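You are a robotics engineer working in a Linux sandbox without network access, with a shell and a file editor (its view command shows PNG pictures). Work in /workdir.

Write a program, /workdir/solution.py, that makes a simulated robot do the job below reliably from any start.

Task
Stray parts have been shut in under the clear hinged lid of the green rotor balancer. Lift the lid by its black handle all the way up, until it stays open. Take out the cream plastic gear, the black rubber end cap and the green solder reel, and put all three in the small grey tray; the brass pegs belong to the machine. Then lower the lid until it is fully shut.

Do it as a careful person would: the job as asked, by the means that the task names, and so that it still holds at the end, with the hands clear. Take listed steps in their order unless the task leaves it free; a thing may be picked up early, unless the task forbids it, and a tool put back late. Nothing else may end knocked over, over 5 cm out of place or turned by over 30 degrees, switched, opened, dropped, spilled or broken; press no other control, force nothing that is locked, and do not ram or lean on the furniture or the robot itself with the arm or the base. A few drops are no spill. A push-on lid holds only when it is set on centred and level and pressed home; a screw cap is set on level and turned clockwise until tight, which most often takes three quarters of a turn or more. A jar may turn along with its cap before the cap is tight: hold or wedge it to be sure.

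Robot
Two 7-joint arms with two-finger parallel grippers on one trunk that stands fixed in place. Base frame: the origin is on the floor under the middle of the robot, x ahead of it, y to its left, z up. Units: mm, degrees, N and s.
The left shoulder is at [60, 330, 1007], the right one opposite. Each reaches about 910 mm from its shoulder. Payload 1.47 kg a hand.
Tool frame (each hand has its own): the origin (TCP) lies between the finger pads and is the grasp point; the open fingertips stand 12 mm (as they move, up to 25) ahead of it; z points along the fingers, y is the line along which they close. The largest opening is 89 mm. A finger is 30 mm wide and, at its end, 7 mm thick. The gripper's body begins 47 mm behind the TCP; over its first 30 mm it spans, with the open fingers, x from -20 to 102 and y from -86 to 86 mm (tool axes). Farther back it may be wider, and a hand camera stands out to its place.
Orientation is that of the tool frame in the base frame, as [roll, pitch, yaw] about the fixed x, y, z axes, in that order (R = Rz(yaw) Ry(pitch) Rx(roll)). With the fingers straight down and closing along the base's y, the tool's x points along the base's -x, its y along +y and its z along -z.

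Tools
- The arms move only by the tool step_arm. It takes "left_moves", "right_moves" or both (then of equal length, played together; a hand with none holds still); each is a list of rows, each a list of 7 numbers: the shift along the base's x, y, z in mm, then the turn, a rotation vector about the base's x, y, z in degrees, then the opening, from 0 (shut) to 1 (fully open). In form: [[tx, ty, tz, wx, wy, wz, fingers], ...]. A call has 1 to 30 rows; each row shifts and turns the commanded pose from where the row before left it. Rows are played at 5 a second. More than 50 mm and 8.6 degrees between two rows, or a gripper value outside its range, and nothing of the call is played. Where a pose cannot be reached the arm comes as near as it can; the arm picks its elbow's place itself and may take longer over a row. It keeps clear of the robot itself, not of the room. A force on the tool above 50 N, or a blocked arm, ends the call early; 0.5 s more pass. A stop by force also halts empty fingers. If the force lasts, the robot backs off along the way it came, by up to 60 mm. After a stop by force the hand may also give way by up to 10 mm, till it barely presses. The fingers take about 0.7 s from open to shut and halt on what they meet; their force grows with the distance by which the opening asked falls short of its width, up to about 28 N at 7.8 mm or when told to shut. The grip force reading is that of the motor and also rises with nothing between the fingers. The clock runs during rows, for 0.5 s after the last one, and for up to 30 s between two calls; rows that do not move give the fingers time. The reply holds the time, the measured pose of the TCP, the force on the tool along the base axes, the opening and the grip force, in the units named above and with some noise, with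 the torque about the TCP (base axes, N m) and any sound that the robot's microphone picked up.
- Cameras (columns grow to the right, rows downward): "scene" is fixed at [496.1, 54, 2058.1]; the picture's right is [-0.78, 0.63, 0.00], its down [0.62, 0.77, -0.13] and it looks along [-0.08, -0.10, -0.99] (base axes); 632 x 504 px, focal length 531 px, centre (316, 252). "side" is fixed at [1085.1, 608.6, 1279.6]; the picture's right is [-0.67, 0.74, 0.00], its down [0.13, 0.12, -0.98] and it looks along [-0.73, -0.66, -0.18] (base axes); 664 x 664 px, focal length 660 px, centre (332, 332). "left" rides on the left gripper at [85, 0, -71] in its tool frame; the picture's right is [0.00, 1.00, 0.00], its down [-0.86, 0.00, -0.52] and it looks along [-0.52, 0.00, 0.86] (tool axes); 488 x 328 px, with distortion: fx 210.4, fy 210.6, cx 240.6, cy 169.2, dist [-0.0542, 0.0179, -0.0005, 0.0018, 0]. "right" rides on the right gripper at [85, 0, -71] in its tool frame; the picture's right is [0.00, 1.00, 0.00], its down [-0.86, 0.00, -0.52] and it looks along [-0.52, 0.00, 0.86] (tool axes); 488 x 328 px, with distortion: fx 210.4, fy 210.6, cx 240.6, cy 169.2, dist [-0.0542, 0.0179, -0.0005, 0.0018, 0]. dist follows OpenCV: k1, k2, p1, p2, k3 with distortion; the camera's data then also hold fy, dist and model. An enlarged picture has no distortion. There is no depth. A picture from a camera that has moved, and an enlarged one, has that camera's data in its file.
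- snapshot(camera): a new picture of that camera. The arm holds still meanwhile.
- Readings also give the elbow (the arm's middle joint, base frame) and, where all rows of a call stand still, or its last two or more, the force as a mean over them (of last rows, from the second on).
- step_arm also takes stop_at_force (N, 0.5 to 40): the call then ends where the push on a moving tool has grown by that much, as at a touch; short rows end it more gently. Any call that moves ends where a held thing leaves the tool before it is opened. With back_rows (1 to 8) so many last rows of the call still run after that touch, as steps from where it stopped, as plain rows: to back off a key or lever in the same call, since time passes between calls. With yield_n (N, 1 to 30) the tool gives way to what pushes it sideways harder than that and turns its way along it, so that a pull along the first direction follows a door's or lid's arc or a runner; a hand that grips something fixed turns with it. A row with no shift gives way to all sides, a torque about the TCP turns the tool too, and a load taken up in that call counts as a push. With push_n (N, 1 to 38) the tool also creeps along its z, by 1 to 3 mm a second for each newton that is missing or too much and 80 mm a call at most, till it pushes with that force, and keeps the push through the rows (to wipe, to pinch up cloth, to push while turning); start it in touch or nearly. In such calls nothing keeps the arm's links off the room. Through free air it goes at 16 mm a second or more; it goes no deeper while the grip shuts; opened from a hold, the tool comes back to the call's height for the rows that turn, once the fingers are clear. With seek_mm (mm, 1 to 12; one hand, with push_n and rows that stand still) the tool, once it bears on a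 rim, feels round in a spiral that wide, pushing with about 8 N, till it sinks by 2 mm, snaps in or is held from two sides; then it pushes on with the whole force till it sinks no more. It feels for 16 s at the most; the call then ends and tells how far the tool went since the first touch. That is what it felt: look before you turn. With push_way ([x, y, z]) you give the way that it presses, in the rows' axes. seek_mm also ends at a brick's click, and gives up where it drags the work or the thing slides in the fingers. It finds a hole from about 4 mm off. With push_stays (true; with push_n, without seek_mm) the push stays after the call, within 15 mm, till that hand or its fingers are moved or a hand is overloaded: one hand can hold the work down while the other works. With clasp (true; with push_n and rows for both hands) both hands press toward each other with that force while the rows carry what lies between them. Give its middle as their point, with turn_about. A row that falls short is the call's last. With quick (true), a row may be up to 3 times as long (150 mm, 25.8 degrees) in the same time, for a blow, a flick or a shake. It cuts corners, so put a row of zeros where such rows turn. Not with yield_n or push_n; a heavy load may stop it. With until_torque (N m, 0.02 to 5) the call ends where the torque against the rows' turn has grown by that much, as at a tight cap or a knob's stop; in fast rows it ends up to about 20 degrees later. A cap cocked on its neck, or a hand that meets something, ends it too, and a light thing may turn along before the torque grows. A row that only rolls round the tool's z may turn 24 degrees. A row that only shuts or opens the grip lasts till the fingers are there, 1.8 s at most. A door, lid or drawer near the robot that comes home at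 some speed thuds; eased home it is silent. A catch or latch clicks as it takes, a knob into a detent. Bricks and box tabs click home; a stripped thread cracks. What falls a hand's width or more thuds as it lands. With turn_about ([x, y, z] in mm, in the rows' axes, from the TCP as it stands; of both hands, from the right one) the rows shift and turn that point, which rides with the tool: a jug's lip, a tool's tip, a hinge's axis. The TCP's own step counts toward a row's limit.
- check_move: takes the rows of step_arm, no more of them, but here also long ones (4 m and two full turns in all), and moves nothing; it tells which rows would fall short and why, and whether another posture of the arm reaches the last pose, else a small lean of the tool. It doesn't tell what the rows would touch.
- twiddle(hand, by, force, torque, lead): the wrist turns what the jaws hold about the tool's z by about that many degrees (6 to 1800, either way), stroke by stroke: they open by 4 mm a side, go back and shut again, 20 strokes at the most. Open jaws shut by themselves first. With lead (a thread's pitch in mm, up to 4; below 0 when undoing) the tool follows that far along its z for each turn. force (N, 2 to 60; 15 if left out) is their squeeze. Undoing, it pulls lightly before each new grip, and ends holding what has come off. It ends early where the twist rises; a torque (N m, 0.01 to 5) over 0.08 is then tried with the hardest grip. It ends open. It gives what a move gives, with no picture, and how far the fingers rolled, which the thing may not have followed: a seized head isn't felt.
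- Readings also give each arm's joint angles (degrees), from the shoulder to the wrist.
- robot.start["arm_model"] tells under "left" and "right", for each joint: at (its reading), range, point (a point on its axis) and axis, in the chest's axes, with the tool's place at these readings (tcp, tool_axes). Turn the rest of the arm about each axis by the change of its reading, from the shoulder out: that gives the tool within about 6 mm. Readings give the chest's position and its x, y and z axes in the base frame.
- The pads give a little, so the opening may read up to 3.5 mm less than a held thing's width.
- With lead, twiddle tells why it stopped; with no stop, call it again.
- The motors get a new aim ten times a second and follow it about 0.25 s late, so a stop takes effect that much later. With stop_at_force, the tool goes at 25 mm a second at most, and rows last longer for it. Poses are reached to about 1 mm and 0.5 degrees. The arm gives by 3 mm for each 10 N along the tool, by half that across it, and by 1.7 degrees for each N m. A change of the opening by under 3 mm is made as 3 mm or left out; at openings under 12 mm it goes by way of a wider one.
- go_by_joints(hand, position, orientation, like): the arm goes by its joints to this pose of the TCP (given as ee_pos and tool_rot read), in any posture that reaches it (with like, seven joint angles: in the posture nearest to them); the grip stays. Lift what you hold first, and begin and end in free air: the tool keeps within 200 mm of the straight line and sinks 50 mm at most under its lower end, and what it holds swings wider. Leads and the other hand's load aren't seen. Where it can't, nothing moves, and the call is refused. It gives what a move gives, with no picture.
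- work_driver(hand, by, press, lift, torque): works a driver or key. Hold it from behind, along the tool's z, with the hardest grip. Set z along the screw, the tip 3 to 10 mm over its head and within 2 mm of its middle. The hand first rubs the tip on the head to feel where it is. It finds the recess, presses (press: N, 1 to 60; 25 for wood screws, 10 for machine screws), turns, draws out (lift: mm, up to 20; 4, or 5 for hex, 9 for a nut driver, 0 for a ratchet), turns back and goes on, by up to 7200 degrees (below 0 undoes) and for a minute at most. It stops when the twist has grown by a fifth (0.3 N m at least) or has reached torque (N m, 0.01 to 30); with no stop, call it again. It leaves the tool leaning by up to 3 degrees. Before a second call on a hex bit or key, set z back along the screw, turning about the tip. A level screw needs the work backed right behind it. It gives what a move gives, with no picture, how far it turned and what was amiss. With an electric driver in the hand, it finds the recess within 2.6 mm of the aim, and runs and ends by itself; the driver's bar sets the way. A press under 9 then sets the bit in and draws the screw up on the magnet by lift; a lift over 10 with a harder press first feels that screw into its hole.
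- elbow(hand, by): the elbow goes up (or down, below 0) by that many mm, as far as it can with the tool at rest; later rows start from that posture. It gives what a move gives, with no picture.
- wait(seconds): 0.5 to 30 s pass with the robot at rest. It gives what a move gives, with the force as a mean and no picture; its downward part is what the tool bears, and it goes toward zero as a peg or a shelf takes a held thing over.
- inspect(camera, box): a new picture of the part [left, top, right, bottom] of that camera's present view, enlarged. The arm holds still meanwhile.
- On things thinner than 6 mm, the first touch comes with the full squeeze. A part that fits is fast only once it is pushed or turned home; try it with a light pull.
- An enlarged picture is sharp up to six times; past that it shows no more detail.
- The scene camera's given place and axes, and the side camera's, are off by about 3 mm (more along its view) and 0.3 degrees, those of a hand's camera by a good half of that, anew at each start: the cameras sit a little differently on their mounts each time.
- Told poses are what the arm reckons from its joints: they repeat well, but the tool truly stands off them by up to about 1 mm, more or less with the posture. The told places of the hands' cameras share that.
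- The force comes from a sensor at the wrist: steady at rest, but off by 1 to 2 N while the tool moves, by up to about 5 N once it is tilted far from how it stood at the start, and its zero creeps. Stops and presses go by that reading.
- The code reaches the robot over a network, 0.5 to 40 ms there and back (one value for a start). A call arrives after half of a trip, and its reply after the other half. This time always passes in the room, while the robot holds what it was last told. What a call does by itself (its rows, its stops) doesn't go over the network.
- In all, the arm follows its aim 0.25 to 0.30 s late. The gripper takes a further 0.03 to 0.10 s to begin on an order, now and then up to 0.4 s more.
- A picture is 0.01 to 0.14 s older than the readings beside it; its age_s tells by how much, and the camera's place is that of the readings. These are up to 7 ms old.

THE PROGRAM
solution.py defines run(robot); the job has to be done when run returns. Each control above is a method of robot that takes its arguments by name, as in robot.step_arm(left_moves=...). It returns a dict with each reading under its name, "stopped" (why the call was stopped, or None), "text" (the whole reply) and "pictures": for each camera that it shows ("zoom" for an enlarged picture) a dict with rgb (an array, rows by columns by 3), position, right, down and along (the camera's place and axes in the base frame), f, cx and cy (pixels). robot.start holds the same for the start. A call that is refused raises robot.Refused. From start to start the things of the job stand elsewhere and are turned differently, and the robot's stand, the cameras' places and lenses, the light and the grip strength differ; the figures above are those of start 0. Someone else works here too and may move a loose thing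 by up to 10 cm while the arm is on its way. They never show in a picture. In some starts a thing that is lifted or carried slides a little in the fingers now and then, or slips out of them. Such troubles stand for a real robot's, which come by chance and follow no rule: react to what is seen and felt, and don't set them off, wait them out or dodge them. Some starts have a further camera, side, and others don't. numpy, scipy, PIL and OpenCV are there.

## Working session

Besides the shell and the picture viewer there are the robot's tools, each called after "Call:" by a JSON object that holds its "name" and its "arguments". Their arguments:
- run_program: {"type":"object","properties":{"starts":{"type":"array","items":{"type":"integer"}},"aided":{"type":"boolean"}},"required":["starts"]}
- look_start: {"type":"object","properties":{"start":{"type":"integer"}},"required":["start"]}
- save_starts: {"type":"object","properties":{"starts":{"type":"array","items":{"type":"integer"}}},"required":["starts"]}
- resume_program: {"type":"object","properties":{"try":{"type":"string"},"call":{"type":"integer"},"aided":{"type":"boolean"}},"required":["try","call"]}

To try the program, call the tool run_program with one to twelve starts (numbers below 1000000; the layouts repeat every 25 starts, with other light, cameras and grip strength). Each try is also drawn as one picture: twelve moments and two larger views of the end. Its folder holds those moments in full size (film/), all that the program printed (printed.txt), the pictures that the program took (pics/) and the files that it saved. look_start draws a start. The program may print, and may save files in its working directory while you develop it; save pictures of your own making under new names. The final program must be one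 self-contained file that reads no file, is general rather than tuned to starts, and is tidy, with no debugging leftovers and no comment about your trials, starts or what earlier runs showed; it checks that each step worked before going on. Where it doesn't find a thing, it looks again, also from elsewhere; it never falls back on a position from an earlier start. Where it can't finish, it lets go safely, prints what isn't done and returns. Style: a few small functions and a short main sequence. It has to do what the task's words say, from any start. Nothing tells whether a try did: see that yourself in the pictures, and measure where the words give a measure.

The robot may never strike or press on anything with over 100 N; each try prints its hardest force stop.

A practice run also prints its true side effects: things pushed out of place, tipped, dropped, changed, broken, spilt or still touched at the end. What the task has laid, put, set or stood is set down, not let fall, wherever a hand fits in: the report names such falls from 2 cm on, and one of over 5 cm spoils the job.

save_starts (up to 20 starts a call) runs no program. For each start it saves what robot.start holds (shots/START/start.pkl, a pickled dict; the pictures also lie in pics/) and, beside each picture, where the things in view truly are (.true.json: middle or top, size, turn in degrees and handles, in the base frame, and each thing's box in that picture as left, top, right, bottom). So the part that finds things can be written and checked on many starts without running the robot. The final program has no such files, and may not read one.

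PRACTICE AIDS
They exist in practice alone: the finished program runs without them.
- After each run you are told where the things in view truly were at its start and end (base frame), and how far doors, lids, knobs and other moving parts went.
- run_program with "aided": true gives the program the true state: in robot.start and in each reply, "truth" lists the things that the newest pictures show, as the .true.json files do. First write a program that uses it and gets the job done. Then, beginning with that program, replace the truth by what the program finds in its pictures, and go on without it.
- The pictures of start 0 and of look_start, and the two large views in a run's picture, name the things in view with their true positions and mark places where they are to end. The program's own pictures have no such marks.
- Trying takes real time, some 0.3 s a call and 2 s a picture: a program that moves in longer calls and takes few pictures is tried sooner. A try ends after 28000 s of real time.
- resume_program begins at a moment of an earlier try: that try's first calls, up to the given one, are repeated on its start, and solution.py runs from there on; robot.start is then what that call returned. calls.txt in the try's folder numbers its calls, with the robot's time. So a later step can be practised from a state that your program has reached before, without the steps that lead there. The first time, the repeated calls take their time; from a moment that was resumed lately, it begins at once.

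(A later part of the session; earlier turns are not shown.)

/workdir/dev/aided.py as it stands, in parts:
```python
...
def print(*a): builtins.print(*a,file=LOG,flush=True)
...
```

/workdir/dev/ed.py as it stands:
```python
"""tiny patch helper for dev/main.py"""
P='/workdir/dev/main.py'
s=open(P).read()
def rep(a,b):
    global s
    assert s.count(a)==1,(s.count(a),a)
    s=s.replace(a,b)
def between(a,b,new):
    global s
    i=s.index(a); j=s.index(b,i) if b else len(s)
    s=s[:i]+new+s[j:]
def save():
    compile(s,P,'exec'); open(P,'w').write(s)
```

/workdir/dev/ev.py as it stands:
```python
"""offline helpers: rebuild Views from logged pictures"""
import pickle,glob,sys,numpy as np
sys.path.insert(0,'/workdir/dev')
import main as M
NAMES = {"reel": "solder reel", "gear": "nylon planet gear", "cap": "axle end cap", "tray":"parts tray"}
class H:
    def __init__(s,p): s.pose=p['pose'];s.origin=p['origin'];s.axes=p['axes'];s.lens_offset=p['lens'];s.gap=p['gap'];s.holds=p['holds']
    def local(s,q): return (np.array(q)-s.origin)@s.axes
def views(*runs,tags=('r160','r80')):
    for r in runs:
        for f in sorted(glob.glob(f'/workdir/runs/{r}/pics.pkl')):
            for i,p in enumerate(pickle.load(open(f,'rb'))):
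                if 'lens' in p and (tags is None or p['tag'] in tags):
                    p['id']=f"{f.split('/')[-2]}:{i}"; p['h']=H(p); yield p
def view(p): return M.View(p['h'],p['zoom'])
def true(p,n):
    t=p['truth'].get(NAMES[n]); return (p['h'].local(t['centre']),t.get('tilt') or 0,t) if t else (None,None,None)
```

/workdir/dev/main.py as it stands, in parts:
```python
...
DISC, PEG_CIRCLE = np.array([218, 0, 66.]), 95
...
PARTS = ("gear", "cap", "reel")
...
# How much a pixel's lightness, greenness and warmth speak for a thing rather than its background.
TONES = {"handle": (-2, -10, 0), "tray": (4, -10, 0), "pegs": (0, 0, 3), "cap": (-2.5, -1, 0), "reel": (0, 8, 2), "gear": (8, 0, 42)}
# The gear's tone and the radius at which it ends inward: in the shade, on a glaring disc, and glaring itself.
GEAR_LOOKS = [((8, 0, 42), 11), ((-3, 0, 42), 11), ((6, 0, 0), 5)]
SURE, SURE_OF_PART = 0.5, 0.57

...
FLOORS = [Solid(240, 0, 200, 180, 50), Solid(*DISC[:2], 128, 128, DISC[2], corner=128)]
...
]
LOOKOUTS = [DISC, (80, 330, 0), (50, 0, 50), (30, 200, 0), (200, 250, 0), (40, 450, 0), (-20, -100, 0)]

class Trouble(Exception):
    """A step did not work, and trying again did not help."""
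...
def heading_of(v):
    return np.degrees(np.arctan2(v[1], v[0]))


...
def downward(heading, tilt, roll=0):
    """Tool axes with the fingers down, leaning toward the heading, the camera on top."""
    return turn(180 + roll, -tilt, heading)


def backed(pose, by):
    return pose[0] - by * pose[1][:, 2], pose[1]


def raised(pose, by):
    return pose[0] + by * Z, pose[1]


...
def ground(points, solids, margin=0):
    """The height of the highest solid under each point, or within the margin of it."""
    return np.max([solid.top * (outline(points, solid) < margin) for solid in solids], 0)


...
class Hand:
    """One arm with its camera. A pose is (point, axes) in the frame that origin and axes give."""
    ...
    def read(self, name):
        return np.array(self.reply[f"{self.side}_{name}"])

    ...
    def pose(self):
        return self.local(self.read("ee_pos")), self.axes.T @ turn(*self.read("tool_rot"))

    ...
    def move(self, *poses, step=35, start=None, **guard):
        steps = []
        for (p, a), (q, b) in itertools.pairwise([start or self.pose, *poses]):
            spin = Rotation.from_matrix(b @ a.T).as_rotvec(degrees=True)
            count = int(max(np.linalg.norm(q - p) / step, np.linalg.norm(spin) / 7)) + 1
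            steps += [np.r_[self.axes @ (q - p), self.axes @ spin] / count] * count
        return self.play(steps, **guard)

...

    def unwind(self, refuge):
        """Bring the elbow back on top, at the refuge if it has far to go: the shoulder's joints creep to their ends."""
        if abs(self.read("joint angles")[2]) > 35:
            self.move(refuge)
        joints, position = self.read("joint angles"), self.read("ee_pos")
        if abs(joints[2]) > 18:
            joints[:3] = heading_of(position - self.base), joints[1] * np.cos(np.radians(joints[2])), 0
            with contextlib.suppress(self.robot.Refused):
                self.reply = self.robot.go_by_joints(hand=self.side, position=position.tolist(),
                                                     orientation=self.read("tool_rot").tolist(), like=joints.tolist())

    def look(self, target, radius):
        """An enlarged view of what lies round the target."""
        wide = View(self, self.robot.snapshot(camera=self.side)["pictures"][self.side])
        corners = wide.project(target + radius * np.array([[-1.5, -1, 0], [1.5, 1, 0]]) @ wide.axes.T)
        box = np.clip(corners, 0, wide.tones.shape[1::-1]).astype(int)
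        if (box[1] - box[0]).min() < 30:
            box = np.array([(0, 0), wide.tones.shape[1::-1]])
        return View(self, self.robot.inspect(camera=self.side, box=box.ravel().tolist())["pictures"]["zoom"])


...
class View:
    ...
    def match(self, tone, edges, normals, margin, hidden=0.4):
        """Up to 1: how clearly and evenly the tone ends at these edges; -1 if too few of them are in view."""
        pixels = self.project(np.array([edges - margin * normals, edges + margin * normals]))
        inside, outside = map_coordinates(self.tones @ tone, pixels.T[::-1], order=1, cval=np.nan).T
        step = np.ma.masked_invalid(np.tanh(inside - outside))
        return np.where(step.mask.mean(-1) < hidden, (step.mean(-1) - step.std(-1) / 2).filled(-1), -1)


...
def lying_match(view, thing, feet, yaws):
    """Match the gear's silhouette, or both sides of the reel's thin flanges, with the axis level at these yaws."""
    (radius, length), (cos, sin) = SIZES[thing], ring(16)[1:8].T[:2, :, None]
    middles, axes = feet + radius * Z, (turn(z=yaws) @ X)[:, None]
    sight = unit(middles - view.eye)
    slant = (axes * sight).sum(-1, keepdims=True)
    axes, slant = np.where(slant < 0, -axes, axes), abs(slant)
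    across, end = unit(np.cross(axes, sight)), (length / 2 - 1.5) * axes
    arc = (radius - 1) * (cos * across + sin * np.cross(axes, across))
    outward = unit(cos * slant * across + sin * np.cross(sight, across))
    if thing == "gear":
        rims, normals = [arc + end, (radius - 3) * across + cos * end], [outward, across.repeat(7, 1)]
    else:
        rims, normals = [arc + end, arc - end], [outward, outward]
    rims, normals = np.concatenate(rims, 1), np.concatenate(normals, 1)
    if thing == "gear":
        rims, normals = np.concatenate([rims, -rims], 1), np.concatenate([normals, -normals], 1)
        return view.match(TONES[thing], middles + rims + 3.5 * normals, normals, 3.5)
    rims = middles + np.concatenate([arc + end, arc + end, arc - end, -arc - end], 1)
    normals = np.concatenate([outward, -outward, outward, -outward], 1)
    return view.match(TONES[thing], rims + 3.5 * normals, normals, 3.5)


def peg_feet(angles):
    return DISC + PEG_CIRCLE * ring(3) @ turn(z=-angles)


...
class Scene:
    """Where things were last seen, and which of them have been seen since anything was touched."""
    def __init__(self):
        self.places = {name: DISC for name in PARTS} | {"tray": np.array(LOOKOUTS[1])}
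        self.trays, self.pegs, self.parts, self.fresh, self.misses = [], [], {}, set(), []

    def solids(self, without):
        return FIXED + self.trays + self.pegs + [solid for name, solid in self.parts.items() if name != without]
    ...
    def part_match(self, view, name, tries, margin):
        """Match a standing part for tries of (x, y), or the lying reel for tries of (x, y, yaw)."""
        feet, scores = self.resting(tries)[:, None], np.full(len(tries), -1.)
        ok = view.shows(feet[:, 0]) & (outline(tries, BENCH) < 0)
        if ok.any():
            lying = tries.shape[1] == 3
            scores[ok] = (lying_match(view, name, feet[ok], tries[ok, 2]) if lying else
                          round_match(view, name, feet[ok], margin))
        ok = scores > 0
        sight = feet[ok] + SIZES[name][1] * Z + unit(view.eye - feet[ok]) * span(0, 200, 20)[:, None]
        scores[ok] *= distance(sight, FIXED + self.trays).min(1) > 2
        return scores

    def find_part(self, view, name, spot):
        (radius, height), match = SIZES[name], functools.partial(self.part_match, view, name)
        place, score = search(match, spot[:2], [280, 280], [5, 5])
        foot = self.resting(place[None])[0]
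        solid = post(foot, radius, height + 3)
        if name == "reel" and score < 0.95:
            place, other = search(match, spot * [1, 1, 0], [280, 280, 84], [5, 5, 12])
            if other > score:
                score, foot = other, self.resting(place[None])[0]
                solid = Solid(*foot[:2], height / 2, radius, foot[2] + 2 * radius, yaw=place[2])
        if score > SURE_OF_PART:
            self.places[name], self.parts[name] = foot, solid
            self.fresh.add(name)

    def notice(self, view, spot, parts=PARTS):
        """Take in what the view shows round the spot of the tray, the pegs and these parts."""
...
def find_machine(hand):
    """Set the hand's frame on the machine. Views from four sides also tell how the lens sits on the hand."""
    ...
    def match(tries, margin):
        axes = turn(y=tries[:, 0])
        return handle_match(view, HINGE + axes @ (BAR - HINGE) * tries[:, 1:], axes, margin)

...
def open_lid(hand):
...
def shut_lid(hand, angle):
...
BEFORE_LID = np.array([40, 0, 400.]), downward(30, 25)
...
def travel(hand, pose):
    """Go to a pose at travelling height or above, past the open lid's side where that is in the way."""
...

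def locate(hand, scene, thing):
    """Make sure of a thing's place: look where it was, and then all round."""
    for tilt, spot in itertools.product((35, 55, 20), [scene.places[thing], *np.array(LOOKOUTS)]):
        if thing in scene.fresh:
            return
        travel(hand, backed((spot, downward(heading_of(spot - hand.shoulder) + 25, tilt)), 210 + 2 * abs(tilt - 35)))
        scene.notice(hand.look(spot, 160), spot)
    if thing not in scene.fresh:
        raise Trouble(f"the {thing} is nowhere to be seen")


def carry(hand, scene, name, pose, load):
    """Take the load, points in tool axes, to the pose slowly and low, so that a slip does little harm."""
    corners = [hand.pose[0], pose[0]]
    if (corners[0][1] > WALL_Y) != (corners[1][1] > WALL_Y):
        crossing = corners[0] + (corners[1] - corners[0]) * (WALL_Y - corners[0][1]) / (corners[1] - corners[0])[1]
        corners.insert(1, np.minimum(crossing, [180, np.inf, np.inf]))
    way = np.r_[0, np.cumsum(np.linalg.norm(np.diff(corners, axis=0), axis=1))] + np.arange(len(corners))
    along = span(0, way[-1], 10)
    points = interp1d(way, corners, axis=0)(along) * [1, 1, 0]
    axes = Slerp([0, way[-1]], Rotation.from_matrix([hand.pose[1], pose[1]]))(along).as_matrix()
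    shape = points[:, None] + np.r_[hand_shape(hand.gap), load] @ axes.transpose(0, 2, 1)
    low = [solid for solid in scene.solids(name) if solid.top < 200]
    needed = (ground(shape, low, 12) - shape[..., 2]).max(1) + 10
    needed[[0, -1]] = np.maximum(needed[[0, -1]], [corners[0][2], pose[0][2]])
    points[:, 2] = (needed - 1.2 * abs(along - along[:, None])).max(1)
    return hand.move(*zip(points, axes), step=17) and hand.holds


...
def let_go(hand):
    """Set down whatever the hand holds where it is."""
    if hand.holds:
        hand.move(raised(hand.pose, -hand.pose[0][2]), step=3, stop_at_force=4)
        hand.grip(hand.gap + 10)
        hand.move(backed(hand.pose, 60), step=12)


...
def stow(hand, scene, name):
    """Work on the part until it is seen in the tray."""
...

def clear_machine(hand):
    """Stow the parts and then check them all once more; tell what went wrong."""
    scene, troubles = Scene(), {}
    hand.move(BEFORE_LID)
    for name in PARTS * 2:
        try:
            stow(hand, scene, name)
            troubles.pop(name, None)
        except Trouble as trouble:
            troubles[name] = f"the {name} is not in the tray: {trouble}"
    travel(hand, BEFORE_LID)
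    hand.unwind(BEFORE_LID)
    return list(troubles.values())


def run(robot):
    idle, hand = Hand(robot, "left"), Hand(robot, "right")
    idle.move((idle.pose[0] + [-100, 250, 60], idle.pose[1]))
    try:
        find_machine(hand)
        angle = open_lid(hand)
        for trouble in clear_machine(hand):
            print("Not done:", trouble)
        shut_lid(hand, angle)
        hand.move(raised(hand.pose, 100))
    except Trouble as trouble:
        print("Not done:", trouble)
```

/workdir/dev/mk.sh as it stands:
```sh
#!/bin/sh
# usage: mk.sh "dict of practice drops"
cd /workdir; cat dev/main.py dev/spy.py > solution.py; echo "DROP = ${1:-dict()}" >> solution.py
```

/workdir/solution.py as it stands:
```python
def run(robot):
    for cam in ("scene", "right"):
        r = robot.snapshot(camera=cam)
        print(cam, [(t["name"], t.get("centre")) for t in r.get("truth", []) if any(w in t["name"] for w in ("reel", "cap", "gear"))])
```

View /workdir/dev/m1.png

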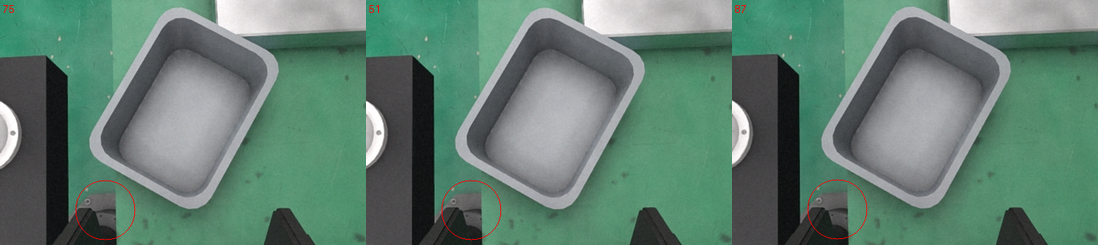

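```bash
cd /workdir/dev; python3 - <<'E'
from ed import *
between('''    if thing == "gear":
        rims, normals = [arc''','def peg_feet','''    if thing == "gear":
        rims = [arc + end, -arc - end, cos * end + (radius - 3) * across, cos * end - (radius - 3) * across]
        normals = [outward, -outward, across.repeat(7, 1), -across.repeat(7, 1)]
    else:
        rims, normals = [arc + end, arc + end, arc - end, -arc - end], [outward, -outward] * 2
    rims, normals = np.concatenate(rims, 1), np.concatenate(normals, 1)
    scores = view.match(TONES[thing], middles + rims + 3.5 * normals, normals, 3.5)
    return scores - (slant.ravel() > 0.3) * (thing == "gear")


''')
save()
E
time python3 test_edge.py 1 015_start56 "[(6,0,0),(6,0,5),(4,0,0)]" | sed 's/np.float64//g'
```

```text
141
tone (6, 0, 0)
 on edge: [('12', (0.24), (0.98), 1), ('15', (0.41), (0.45), 7), ('26', (0.35), (0.97), 3), ('28', (0.1), (0.98), 1), ('30', (0.47), (0.87), 3), ('31', (0.39), (0.53), 5), ('32', (0.05), (0.98), 2), ('93', (0.13), (0.98), 0), ('107', (0.19), (0.98), 2), ('109', (0.3), (0.98), 1), ('111', (0.39), (0.92), 4), ('112', (0.45), (0.52), 5), ('113', (0.26), (0.99), 1)]
  false ((0.88), '015_start56:89', (0.12), [266, -10, -64], 280)
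  false ((0.88), '015_start56:71', (0.19), [266, -10, -64], 279)
  false ((0.87), '015_start56:77', (0.14), [266, -10, -64], 279)
  false ((0.87), '015_start56:68', (0.24), [266, -10, -64], 280)
  false ((0.87), '015_start56:62', (0.25), [266, -10, -65], 279)
  false ((0.87), '015_start56:143', (0.23), [266, -10, -64], 279)
tone (6, 0, 5)
 on edge: [('12', (0.24), (1.0), 2), ('26', (0.35), (1.0), 2), ('28', (0.1), (1.0), 2), ('30', (0.47), (0.98), 3), ('31', (0.39), (0.57), 5), ('32', (0.05), (1.0), 2), ('93', (0.13), (1.0), 0), ('107', (0.19), (1.0), 2), ('109', (0.3), (1.0), 2), ('111', (0.39), (0.99), 4), ('112', (0.45), (0.55), 5), ('113', (0.26), (1.0), 2)]
  false ((0.9), '015_start56:89', (0.12), [266, -10, -64], 280)
  false ((0.89), '015_start56:77', (0.14), [266, -10, -64], 279)
  false ((0.89), '015_start56:71', (0.19), [266, -10, -64], 279)
  false ((0.88), '015_start56:92', (0.21), [266, -11, -78], 280)
  false ((0.88), '015_start56:68', (0.24), [266, -10, -64], 280)
  false ((0.88), '015_start56:131', (0.34), [266, -10, -65], 279)
tone (4, 0, 0)
 on edge: [('12', (0.24), (0.93), 1), ('26', (0.35), (0.9), 3), ('28', (0.1), (0.92), 1), ('30', (0.47), (0.78), 3), ('31', (0.39), (0.45), 5), ('32', (0.05), (0.91), 2), ('93', (0.13), (0.94), 0), ('107', (0.19), (0.91), 2), ('109', (0.3), (0.92), 1), ('111', (0.39), (0.82), 4), ('112', (0.45), (0.44), 5), ('113', (0.26), (0.96), 1)]
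  false ((0.84), '015_start56:71', (0.19), [266, -10, -64], 279)
  false ((0.83), '015_start56:89', (0.12), [266, -10, -64], 280)
  false ((0.83), '015_start56:68', (0.24), [266, -10, -64], 279)
  false ((0.83), '015_start56:143', (0.23), [266, -10, -64], 279)
  false ((0.83), '015_start56:128', (0.23), [266, -10, -64], 279)
  false ((0.82), '015_start56:77', (0.14), [266, -10, -64], 279)
real	1m55.372s
user	3m20.819s
sys	0m27.734s
```

```bash
cd /workdir/dev; time python3 test_edge.py 2 "01[1245]_start[236][^6]" "[(6,0,5)]" | sed 's/np.float64//g'; python3 - <<'E'
import pickle
R=pickle.load(open('edge.pkl','rb'))
F=sorted([(float(o[0][0]),i,float(su),o[0][1],o[0][2]) for i,t,su,o in R],reverse=True)
for f in F[:16]: print(f)
E
```

```text
7
tone (6, 0, 5)
 on edge: []
  false ((0.55), '011_start26:17', (0.19), [268, -91, -72], 389)
  false ((0.54), '011_start26:13', (0.15), [193, -100, 30], 382)
  false ((0.44), '011_start26:7', (0.18), [-94, 225, 61], 302)
(0.78, '011_start26:19', 0.98, [222, 286, 22], 75)
(0.72, '011_start26:15', 1.0, [143, 297, 70], 19)
(0.69, '011_start26:11', 0.95, [145, 271, -81], 9)
(0.55, '011_start26:17', 0.19, [268, -91, -72], 389)
(0.54, '011_start26:13', 0.15, [193, -100, 30], 382)
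(0.49, '011_start26:9', 1.0, [114, -17, -22], 32)
(0.44, '011_start26:7', 0.18, [-94, 225, 61], 302)
real	0m2.523s
user	0m3.984s
sys	0m0.511s
```

```bash
cd /workdir/dev; time python3 test_edge.py 2 "01[1245]_start*[0135789]" "[(6,0,5)]" | sed 's/np.float64//g'; python3 - <<'E'
import pickle
R=pickle.load(open('edge.pkl','rb'))
F=sorted([(float(o[0][0]),i,float(su),o[0][1],o[0][2]) for i,t,su,o in R],reverse=True)
for f in F[:10]: print(f)
E
```

```text
233
tone (6, 0, 5)
 on edge: []
  false ((0.99), '012_start33:16', (0.43), [25, 260, 69], 20)
  false ((0.99), '012_start33:14', (0.23), [25, 261, 69], 20)
  false ((0.99), '012_start33:12', (0.29), [23, 263, 68], 20)
  false ((0.99), '011_start37:10', (0.25), [-11, 299, -73], 20)
  false ((0.99), '011_start30:10', (0.28), [80, 209, 50], 22)
  false ((0.94), '015_start61:26', (0.24), [225, 222, -10], 158)
(0.99, '012_start33:16', 0.43, [25, 260, 69], 20)
(0.99, '012_start33:14', 0.23, [25, 261, 69], 20)
(0.99, '012_start33:12', 0.29, [23, 263, 68], 20)
(0.99, '011_start37:10', 0.25, [-11, 299, -73], 20)
(0.99, '011_start30:10', 0.28, [80, 209, 50], 22)
(0.97, '012_start33:54', 0.72, [202, 228, -16], 52)
(0.96, '015_start58:33', 1.0, [-5, 395, 27], 62)
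(0.96, '012_start33:60', 0.69, [203, 227, -15], 53)
(0.96, '012_start33:48', 0.69, [203, 228, -15], 53)
(0.96, '012_start33:42', 0.7, [202, 228, -17], 52)
real	1m27.696s
user	2m22.881s
sys	0m30.744s
```

```bash
cd /workdir/dev; python3 - <<'E'
from ed import *
rep('"reel": (0, 8, 2), "gear": (8, 0, 42)}','"reel": (0, 8, 2), "gear": (6, 0, 5)}')
rep('''TONES = {"handle": (-2, -10, 0), "tray": (4, -10, 0), "pegs": (0, 0, 3), "cap": (-2.5, -1, 0), "reel": (0, 8, 2), "gear": (6, 0, 5)}
# The gear's tone and the radius at which it ends inward: in the shade, on a glaring disc, and glaring itself.''',
'''TONES = {"handle": (-2, -10, 0), "tray": (4, -10, 0), "pegs": (0, 0, 3),
         "gear": (6, 0, 5), "cap": (-2.5, -1, 0), "reel": (0, 8, 2)}
# The flat gear's tone and the radius at which it ends inward: in the shade, on a glaring disc, and glaring itself.''')
rep('SURE, SURE_OF_PART = 0.5, 0.57','SURE, SURE_STANDING, SURE_LYING = 0.5, 0.57, {"gear": 0.95, "cap": 1, "reel": 0.6}')
rep('''        self.trays, self.pegs, self.parts, self.fresh, self.misses = [], [], {}, set(), []
''','''        self.trays, self.pegs, self.parts, self.fresh, self.misses = [], [], {}, set(), []
        self.may_lie = {"reel"}
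''')
rep('''        if name == "reel" and score < 0.95:''','''        if name in self.may_lie and score < 0.95:''')
rep('''            if other > score:''','''            if other > max(score, SURE_LYING[name]):''')
rep('if score > SURE_OF_PART:','if score > SURE_STANDING:')
rep('"cap": 1, ','')
rep('''"""Match a standing part for tries of (x, y), or the lying reel for tries of (x, y, yaw)."""''','''"""Match a standing part for tries of (x, y), or a lying one for tries of (x, y, yaw)."""''')
between('def locate(','def carry(','''def locate(hand, scene, thing):
    """Make sure of a thing's place: look where it was, then all round, and then once more from steeper above."""
    for tilt, swivel in ((35, 25), (18, -15)):
        for spot in (scene.places[thing], *np.array(LOOKOUTS)):
            if thing not in scene.fresh:
                axes = downward(heading_of(spot - hand.shoulder) + swivel, tilt)
                travel(hand, backed((spot, axes), 280 - 2 * tilt))
                scene.notice(hand.look(spot, 160), spot)
        if thing in scene.fresh:
            return
        scene.may_lie |= {thing} & SURE_LYING.keys()
    raise Trouble(f"the {thing} is nowhere to be seen")


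''')
rep('''    """Take the load, points in tool axes, to the pose slowly and low, so that a slip does little harm."""''',
'''    """Take the load, points in tool axes, to the pose slowly and low, so that a slip does little harm.

    The other parts may have been moved since they were seen: in the machine, the load stays above them everywhere.
    """''')
rep('''    needed = (ground(shape, low, 12) - shape[..., 2]).max(1) + 10
    needed[[0, -1]] = np.maximum(needed[[0, -1]], [corners[0][2], pose[0][2]])
''','''    low += [FLOORS[0]._replace(top=solid.top) for other, solid in scene.parts.items() if other != name]
    ends = corners[0][2], pose[0][2]
    needed = ((ground(shape, low, 12) - shape[..., 2]).max(1) + 10).clip(min(ends))
    needed[[0, -1]] = np.maximum(needed[[0, -1]], ends)
''')
between('    def unwind(','    def look(','''    def unwind(self, refuge):
        """Restore the usual posture, at the refuge if that takes a wide swing: the joints creep to their ends."""
        def twisted(limit):
            return abs(self.read("joint angles")[2]) > limit or self.read("joint angles")[5] < -20

        if twisted(35):
            self.move(refuge)
        if twisted(18):
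            joints, position = self.read("joint angles"), self.read("ee_pos")
            joints[:3] = heading_of(position - self.base), joints[1] * np.cos(np.radians(joints[2])), 0
            joints[4:] = joints[4:].clip([-70, 40, -70], [70, 180, 70])
            with contextlib.suppress(self.robot.Refused):
                self.reply = self.robot.go_by_joints(hand=self.side, position=position.tolist(),
                                                     orientation=self.read("tool_rot").tolist(), like=joints.tolist())

''')
between('def clear_machine(',None,'''def clear_machine(hand):
    """Stow the parts and then check them all once more; tell which are not in the tray."""
    scene, astray = Scene(), set()
    hand.move(BEFORE_LID)
    for name in PARTS * 2:
        try:
            stow(hand, scene, name)
            astray.discard(name)
        except Trouble as trouble:
            print("Trouble:", trouble)
            astray.add(name)
    travel(hand, BEFORE_LID)
    hand.unwind(BEFORE_LID)
    return sorted(astray)


def run(robot):
    idle, hand = Hand(robot, "left"), Hand(robot, "right")
    undone = ["opening the lid", "putting the parts in the tray", "shutting the lid"]
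    try:
        idle.move((idle.pose[0] + [-100, 250, 60], idle.pose[1]))
        find_machine(hand)
        angle = open_lid(hand)
        del undone[0]
        undone[:1] = [f"putting the {name} in the tray" for name in clear_machine(hand)]
        shut_lid(hand, angle)
        del undone[-1]
        hand.move(raised(hand.pose, 100))
    except (Trouble, robot.Refused) as trouble:
        print("Giving up:", trouble)
        with contextlib.suppress(robot.Refused):
            let_go(hand)
    print("Not done: " + ", ".join(undone) if undone else "Done.")
''')
save()
E
cd ..; for r in 015_start58 014_start33 015_start61; do echo $r; grep -E "swing|lid_angle" runs/$r/log.txt | sed -E 's/ p \[.*//' ; done
```

```text
015_start58
swing ['bar_grip', 0, 87.0, 2] -> 87.0 lid 87.3 F [-5.4  1.8 -7.6] #31 t 46.2
swing ['bar_grip', 87.0, 87.0, 0.2] -> 87.0 lid 87.3 F [-5.4  1.8 -7.6] #31 t 46.2
lid_angle [87.0] -> 87.3 lid 87.3 F [ 0.4  0.1 -0.1] #36 t 51.1
swing ['bar_push', 86.3, 93.5, 1] -> 93.5 lid 93.1 F [-6.5  0.7 -0.5] #42 t 62.3
swing ['bar_push', 93.5, 95.5, 0.2] -> 95.0 lid 95.0 F [-3.6 -0.4 -1.1] #44 t 66.1
lid_angle [95.0] -> 95.3 lid 95.0 F [ 0.3 -0.1 -0.2] #48 t 69.2
lid_angle [95.3] -> 95.4 lid 95.0 F [-0.2  0.4  0. ] #237 t 413.7
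swing ['lip_grip', 95.4, 86.5, 1] -> 86.5 lid 86.5 F [6.7 0.1 0.2] #243 t 426.0
swing ['lip_grip', 86.5, 86.5, 0.2] -> 86.5 lid 86.5 F [6.7 0.1 0.2] #243 t 426.0
lid_angle [86.5] -> 86.7 lid 86.5 F [-0.4  0.5  0.3] #248 t 431.7
swing ['bar_grip', 86.7, 1.5, 2] -> 1.5 lid 1.9 F [-0.1 -2.5  2. ] #264 t 460.0
swing ['bar_grip', 1.5, -1.5, 0.2] -> 0.0 lid -0.0 F [-0.2  0.6  0.4] #266 t 464.3
lid_angle [0.0] -> 0.1 lid -0.0 F [-0.5  0.3  0. ] #271 t 468.4
014_start33
swing ['bar_grip', 0, 86.8, 2] -> 86.8 lid 87.2 F [-5.9 -1.5 -8.7] #31 t 46.4
swing ['bar_grip', 86.8, 86.8, 0.2] -> 86.8 lid 87.2 F [-5.9 -1.5 -8.7] #31 t 46.4
lid_angle [86.8] -> 86.8 lid 87.2 F [-0.7 -1.1 -0.8] #36 t 50.9
swing ['bar_push', 85.8, 93.5, 1] -> 93.5 lid 92.6 F [-7.8 -0.3  0. ] #42 t 61.8
swing ['bar_push', 93.5, 94.9, 0.2] -> 94.9 lid 94.0 F [-6.4 -0.5  1.6] #43 t 64.4
lid_angle [94.9] -> 93.8 lid 94.0 F [-0.4 -0.9 -1.1] #47 t 67.3
lid_angle [93.8] -> 93.8 lid 94.0 F [-0.6 -1.2 -1. ] #140 t 245.0
swing ['lip_grip', 93.8, 86.3, 1] -> 86.3 lid 86.8 F [ 5.2 -0.5 -0.9] #145 t 256.1
swing ['lip_grip', 86.3, 86.3, 0.2] -> 86.3 lid 86.8 F [ 5.2 -0.5 -0.9] #145 t 256.1
lid_angle [86.3] -> 86.5 lid 86.8 F [-0.6 -1.3 -0.9] #150 t 261.6
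swing ['bar_grip', 86.5, 1.5, 2] -> 1.5 lid 1.8 F [ 0.1 -0.9  0.8] #166 t 289.5
swing ['bar_grip', 1.5, -1.5, 0.2] -> 0.0 lid -0.0 F [-1.  -1.2 -0.3] #168 t 293.7
lid_angle [0.0] -> 0.1 lid -0.0 F [-0.4 -1.  -0.7] #173 t 297.8
015_start61
swing ['bar_grip', 0, 90.0, 2] -> 90.0 lid 89.5 F [-6.4 -0.6 -5. ] #32 t 47.6
swing ['bar_grip', 90.0, 90, 0.2] -> 90 lid 89.5 F [-6.4 -0.6 -5. ] #32 t 47.6
lid_angle [] -> 89.3 lid 89.5 F [ 0.1 -0.3 -0.3] #37 t 52.2
swing ['bar_push', 88.3, 93.5, 1] -> 93.5 lid 92.9 F [-7.3 -0.6 -0.3] #42 t 61.6
swing ['bar_push', 93.5, 96.5, 0.2] -> 95.0 lid 95.0 F [-3.3 -0.7 -1. ] #44 t 66.0
lid_angle [95.0] -> 95.0 lid 95.0 F [-0.2  0.  -0.4] #48 t 69.0
lid_angle [95.0] -> 95.0 lid 95.0 F [ 0.3 -0.3 -0.3] #206 t 356.8
swing ['lip_grip', 95.0, 89.5, 1] -> 89.5 lid 89.7 F [6.1 0.8 3.5] #211 t 366.7
swing ['lip_grip', 89.5, 89.5, 0.2] -> 89.5 lid 89.7 F [6.1 0.8 3.5] #211 t 366.7
lid_angle [89.5] -> 89.4 lid 89.7 F [ 0.1 -0.4 -0.2] #216 t 371.6
swing ['bar_grip', 89.4, 1.5, 2] -> 1.5 lid 1.7 F [3.5 0.2 2.4] #231 t 398.7
swing ['bar_grip', 1.5, -1.5, 0.2] -> 0.0 lid -0.0 F [ 0.5 -0.3  0.3] #233 t 402.4
lid_angle [0.0] -> -0.3 lid -0.0 F [ 0.6 -0.2 -0.2] #238 t 406.6
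```

```bash
cd /workdir/dev; python3 - <<'E'
from ed import *
between('def locate(','def carry(','''def locate(hand, scene, thing):
    """Make sure of a thing's place: look where it was, then all round, and then once more from steeper above."""
    for most, swivel in ((35, 25), (18, -15)):
        for spot in (scene.places[thing], *np.array(LOOKOUTS)):
            if thing not in scene.fresh:
                way = (spot - hand.shoulder)[:2]
                tilt = min(most, (np.linalg.norm(way) - 250) / 8)
                travel(hand, backed((spot, downward(heading_of(way) + swivel, tilt)), 280 - 2 * tilt))
                scene.notice(hand.look(spot, 160), spot)
        if thing in scene.fresh:
            return
        scene.may_lie |= {thing} & SURE_LYING.keys()
    raise Trouble(f"the {thing} is nowhere to be seen")


''')
rep('LOOKOUTS = [DISC, (80, 330, 0), (50, 0, 50), (30, 200, 0), (200, 250, 0), (40, 450, 0), (-20, -100, 0)]',
    'LOOKOUTS = [DISC, (80, 330, 0), (200, 280, 0), (40, 450, 0), (0, 200, 0), (20, -50, 0)]')
save()
E
sh mk.sh "dict(gear=4,cap=2,reel=1)"; python3 -c "import sys; sys.path.insert(0,'/workdir'); import os; os.chdir('/tmp'); import solution"
```

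```text
(no output)
```

Call:
{"name": "run_program", "arguments": {"starts": [75,81,77,89], "aided": true}}

```text
start 75: the program ran to its end; ended at 374 s after 214 calls; force stops 0; side effects: gear was dropped, not set down; nylon planet gear was let fall 6 cm into its place; picture: runs/017_start75/film.png
truly, at the start (base frame, mm): rotor balancer guard middle [580.0, -180.0, 983.0], turned to -0.0 degrees (shut 0.0, open 95.0); nylon planet gear middle [626.0, -162.0, 872.0], turned 164.0 degrees; parts tray middle [576.0, 151.0, 826.0], turned -52.0 degrees; axle end cap middle [664.0, -258.0, 878.0], turned 106.0 degrees; solder reel middle [589.0, -244.0, 881.0], turned -166.0 degrees; gauss meter probe arm middle [667.0, 450.0, 1096.0], turned to 75.0 degrees (shut 0.0, open 75.0); rotor balancer power switch middle [478.0, -429.0, 870.0], turned to -0.0 degrees (shut 0.0, open 90.0); rotor balancer start button middle [483.0, -505.0, 870.0], slid to -0.0 (shut 0.0, open 4.0)
truly, at the end (base frame, mm): rotor balancer guard middle [580.0, -180.0, 983.0], turned to -0.0 degrees (shut 0.0, open 95.0); nylon planet gear middle [580.0, 84.0, 810.0], turned -106.0 degrees; parts tray middle [576.0, 151.0, 826.0], turned -52.0 degrees; axle end cap middle [612.0, 137.0, 818.0], turned -40.0 degrees; solder reel middle [537.0, 155.0, 820.0], turned 113.0 degrees; rotor balancer power switch middle [478.0, -429.0, 870.0], turned to -0.0 degrees (shut 0.0, open 90.0); rotor balancer spindle middle [610.0, -180.0, 860.0], turned to 0.1 degrees (shut 0.0, open 360.0); rotor balancer start button middle [483.0, -505.0, 870.0], slid to -0.0 (shut 0.0, open 4.0); magnetiser fire button middle [463.0, 661.0, 955.0], slid to -0.0 (shut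 0.0, open 4.0); rotor bench rules drawer middle [473.0, -261.0, 686.0], slid to 0.0 (shut 0.0, open 332.0); magnetiser charge button middle [463.0, 727.0, 955.0], slid to -0.0 (shut 0.0, open 4.0)
truly, parts that move: rotor balancer guard turns from 0 (shut) to 95 (open) degrees: -0 at the start, -0 to 95 on the way, -0 at the end; gauss meter probe arm turns from 0 (shut) to 75 (open) degrees: 75 at the start, 75 to 75 on the way, 75 at the end; rotor balancer power switch turns from 0 (shut) to 90 (open) degrees: -0 at the start, -0 to -0 on the way, -0 at the end; rotor balancer start button slides from 0 (shut) to 4 (open) mm: -0 at the start, -0 to -0 on the way, -0 at the end; magnetiser fire button slides from 0 (shut) to 4 (open) mm: -0 at the start, -0 to -0 on the way, -0 at the end; magnetiser charge button slides from 0 (shut) to 4 (open) mm: -0 at the start, -0 to -0 on the way, -0 at the end; rotor balancer spindle turns from 0 (shut) to 360 (open) degrees: 0 at the start, 0 to 0.1 on the way, 0.1 at the end; rotor bench rules drawer slides from 0 (shut) to 332 (open) mm: 0 at the start, 0 to 0 on the way, 0 at the end
Done.

start 81: the program ran to its end; ended at 541 s after 313 calls; force stops 0; side effects: none; picture: runs/017_start81/film.png
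truly, at the start (base frame, mm): rotor balancer guard middle [580.0, -80.0, 983.0], turned to -0.0 degrees (shut 0.0, open 95.0); nylon planet gear middle [525.0, -71.0, 872.0], turned 139.0 degrees; parts tray middle [391.0, 322.0, 825.0], turned 58.0 degrees; axle end cap middle [589.0, -173.0, 878.0], turned 129.0 degrees; solder reel middle [659.0, -88.0, 881.0], turned 21.0 degrees; rotor balancer power switch middle [478.0, -329.0, 870.0], turned to -0.0 degrees (shut 0.0, open 90.0); rotor balancer start button middle [483.0, -405.0, 870.0], slid to -0.0 (shut 0.0, open 4.0); rotor balancer stop button middle [483.0, -476.0, 870.0], slid to -0.0 (shut 0.0, open 4.0); gauss meter probe arm middle [667.0, 550.0, 1096.0], turned to 75.0 degrees (shut 0.0, open 75.0)
truly, at the end (base frame, mm): rotor balancer guard middle [580.0, -80.0, 983.0], turned to -0.0 degrees (shut 0.0, open 95.0); nylon planet gear middle [369.0, 272.0, 810.0], turned -139.0 degrees; parts tray middle [391.0, 322.0, 825.0], turned 58.0 degrees; axle end cap middle [339.0, 308.0, 817.0], turned -58.0 degrees; solder reel middle [393.0, 326.0, 819.0], turned 63.0 degrees; rotor balancer power switch middle [478.0, -329.0, 870.0], turned to -0.0 degrees (shut 0.0, open 90.0); rotor balancer spindle middle [610.0, -80.0, 860.0], turned to 0.0 degrees (shut 0.0, open 360.0); rotor balancer start button middle [483.0, -405.0, 870.0], slid to -0.0 (shut 0.0, open 4.0); rotor bench rules drawer middle [473.0, -161.0, 686.0], slid to 0.0 (shut 0.0, open 332.0); magnetiser fire button middle [463.0, 761.0, 955.0], slid to -0.0 (shut 0.0, open 4.0)
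truly, parts that move: rotor balancer guard turns from 0 (shut) to 95 (open) degrees: -0 at the start, -0 to 95 on the way, -0 at the end; rotor balancer power switch turns from 0 (shut) to 90 (open) degrees: -0 at the start, -0 to -0 on the way, -0 at the end; rotor balancer start button slides from 0 (shut) to 4 (open) mm: -0 at the start, -0 to -0 on the way, -0 at the end; rotor balancer stop button slides from 0 (shut) to 4 (open) mm: -0 at the start, -0 to -0 on the way, -0 at the end; gauss meter probe arm turns from 0 (shut) to 75 (open) degrees: 75 at the start, 75 to 75 on the way, 75 at the end; magnetiser fire button slides from 0 (shut) to 4 (open) mm: -0 at the start, -0 to -0 on the way, -0 at the end; rotor balancer spindle turns from 0 (shut) to 360 (open) degrees: -0 at the start, -0 to 0.2 on the way, 0 at the end; rotor bench rules drawer slides from 0 (shut) to 332 (open) mm: 0 at the start, 0 to 0 on the way, 0 at the end
Done.

start 77: the program ran to its end; ended at 849 s after 500 calls; force stops 0; side effects: gear was dropped, not set down; nylon planet gear was let fall 6 cm into its place; axle end cap was let fall 4 cm into its place; picture: runs/017_start77/film.png
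truly, at the start (base frame, mm): rotor balancer guard middle [630.0, -130.0, 983.0], turned to -0.0 degrees (shut 0.0, open 95.0); nylon planet gear middle [581.0, -122.0, 872.0], turned 10.0 degrees; parts tray middle [514.0, 236.0, 825.0], turned 134.0 degrees; axle end cap middle [673.0, -106.0, 878.0], turned 63.0 degrees; solder reel middle [671.0, -191.0, 881.0], turned -90.0 degrees; rotor balancer power switch middle [528.0, -379.0, 870.0], turned to -0.0 degrees (shut 0.0, open 90.0); rotor balancer start button middle [533.0, -455.0, 870.0], slid to -0.0 (shut 0.0, open 4.0); gauss meter probe arm middle [717.0, 500.0, 1096.0], turned to 75.0 degrees (shut 0.0, open 75.0)
truly, at the end (base frame, mm): rotor balancer guard middle [630.0, -130.0, 983.0], turned to -0.0 degrees (shut 0.0, open 95.0); nylon planet gear middle [621.0, 75.0, 806.0], turned 154.0 degrees; parts tray middle [514.0, 236.0, 825.0], turned 134.0 degrees; axle end cap middle [529.0, 284.0, 817.0], turned -47.0 degrees; solder reel middle [481.0, 253.0, 819.0], turned -103.0 degrees; rotor balancer power switch middle [528.0, -379.0, 870.0], turned to -0.0 degrees (shut 0.0, open 90.0); rotor balancer spindle middle [660.0, -130.0, 860.0], turned to -0.0 degrees (shut 0.0, open 360.0); rotor balancer start button middle [533.0, -455.0, 870.0], slid to -0.0 (shut 0.0, open 4.0); rotor bench rules drawer middle [523.0, -211.0, 686.0], slid to 0.0 (shut 0.0, open 332.0)
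truly, parts that move: rotor balancer guard turns from 0 (shut) to 95 (open) degrees: -0 at the start, -0 to 95 on the way, -0 at the end; rotor balancer power switch turns from 0 (shut) to 90 (open) degrees: -0 at the start, -0 to -0 on the way, -0 at the end; rotor balancer start button slides from 0 (shut) to 4 (open) mm: -0 at the start, -0 to -0 on the way, -0 at the end; gauss meter probe arm turns from 0 (shut) to 75 (open) degrees: 75 at the start, 75 to 75 on the way, 75 at the end; rotor balancer spindle turns from 0 (shut) to 360 (open) degrees: 0 at the start, 0 to 0 on the way, -0 at the end; rotor bench rules drawer slides from 0 (shut) to 332 (open) mm: 0 at the start, 0 to 0 on the way, 0 at the end; rotor balancer stop button slides from 0 (shut) to 4 (open) mm: -0 at the start, -0 to -0 on the way, -0 at the end; gauss meter zero button slides from 0 (shut) to 4 (open) mm: -0 at the start, -0 to -0 on the way, -0 at the end
Trouble: the gear can't be taken hold of
Trouble: the gear can't be taken hold of
Not done: putting the gear in the tray

start 89: the program ran to its end; ended at 844 s after 525 calls; force stops 0; side effects: nylon planet gear was let fall 5 cm into its place; axle end cap was let fall 5 cm into its place; picture: runs/017_start89/film.png
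truly, at the start (base frame, mm): rotor balancer guard middle [580.0, -180.0, 983.0], turned to -0.0 degrees (shut 0.0, open 95.0); nylon planet gear middle [564.0, -168.0, 872.0], turned -36.0 degrees; parts tray middle [549.0, 145.0, 825.0], turned 171.0 degrees; axle end cap middle [586.0, -81.0, 878.0], turned -4.0 degrees; solder reel middle [655.0, -236.0, 881.0], turned 95.0 degrees; gauss meter probe arm middle [667.0, 450.0, 1096.0], turned to 75.0 degrees (shut 0.0, open 75.0); rotor balancer power switch middle [478.0, -429.0, 870.0], turned to -0.0 degrees (shut 0.0, open 90.0); rotor balancer start button middle [483.0, -505.0, 870.0], slid to -0.0 (shut 0.0, open 4.0)
truly, at the end (base frame, mm): rotor balancer guard middle [580.0, -180.0, 983.0], turned to -0.0 degrees (shut 0.0, open 95.0); nylon planet gear middle [533.0, -30.0, 872.0], turned -25.0 degrees; parts tray middle [549.0, 145.0, 825.0], turned 171.0 degrees; axle end cap middle [558.0, 126.0, 817.0], turned 151.0 degrees; solder reel middle [588.0, 163.0, 819.0], turned 173.0 degrees; rotor balancer power switch middle [478.0, -429.0, 870.0], turned to -0.0 degrees (shut 0.0, open 90.0); rotor balancer spindle middle [610.0, -180.0, 860.0], turned to -0.1 degrees (shut 0.0, open 360.0); rotor balancer start button middle [483.0, -505.0, 870.0], slid to -0.0 (shut 0.0, open 4.0); magnetiser fire button middle [463.0, 661.0, 955.0], slid to -0.0 (shut 0.0, open 4.0); rotor bench rules drawer middle [473.0, -261.0, 686.0], slid to 0.0 (shut 0.0, open 332.0); magnetiser charge button middle [463.0, 727.0, 955.0], slid to -0.0 (shut 0.0, open 4.0)
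truly, parts that move: rotor balancer guard turns from 0 (shut) to 95 (open) degrees: -0 at the start, -0 to 95 on the way, -0 at the end; gauss meter probe arm turns from 0 (shut) to 75 (open) degrees: 75 at the start, 75 to 75 on the way, 75 at the end; rotor balancer power switch turns from 0 (shut) to 90 (open) degrees: -0 at the start, -0 to -0 on the way, -0 at the end; rotor balancer start button slides from 0 (shut) to 4 (open) mm: -0 at the start, -0 to -0 on the way, -0 at the end; magnetiser fire button slides from 0 (shut) to 4 (open) mm: -0 at the start, -0 to -0 on the way, -0 at the end; magnetiser charge button slides from 0 (shut) to 4 (open) mm: -0 at the start, -0 to -0 on the way, -0 at the end; rotor balancer spindle turns from 0 (shut) to 360 (open) degrees: -0 at the start, -0.1 to -0 on the way, -0.1 at the end; rotor bench rules drawer slides from 0 (shut) to 332 (open) mm: 0 at the start, 0 to 0 on the way, 0 at the end
Trouble: the gear can't be taken hold of
Done.
```

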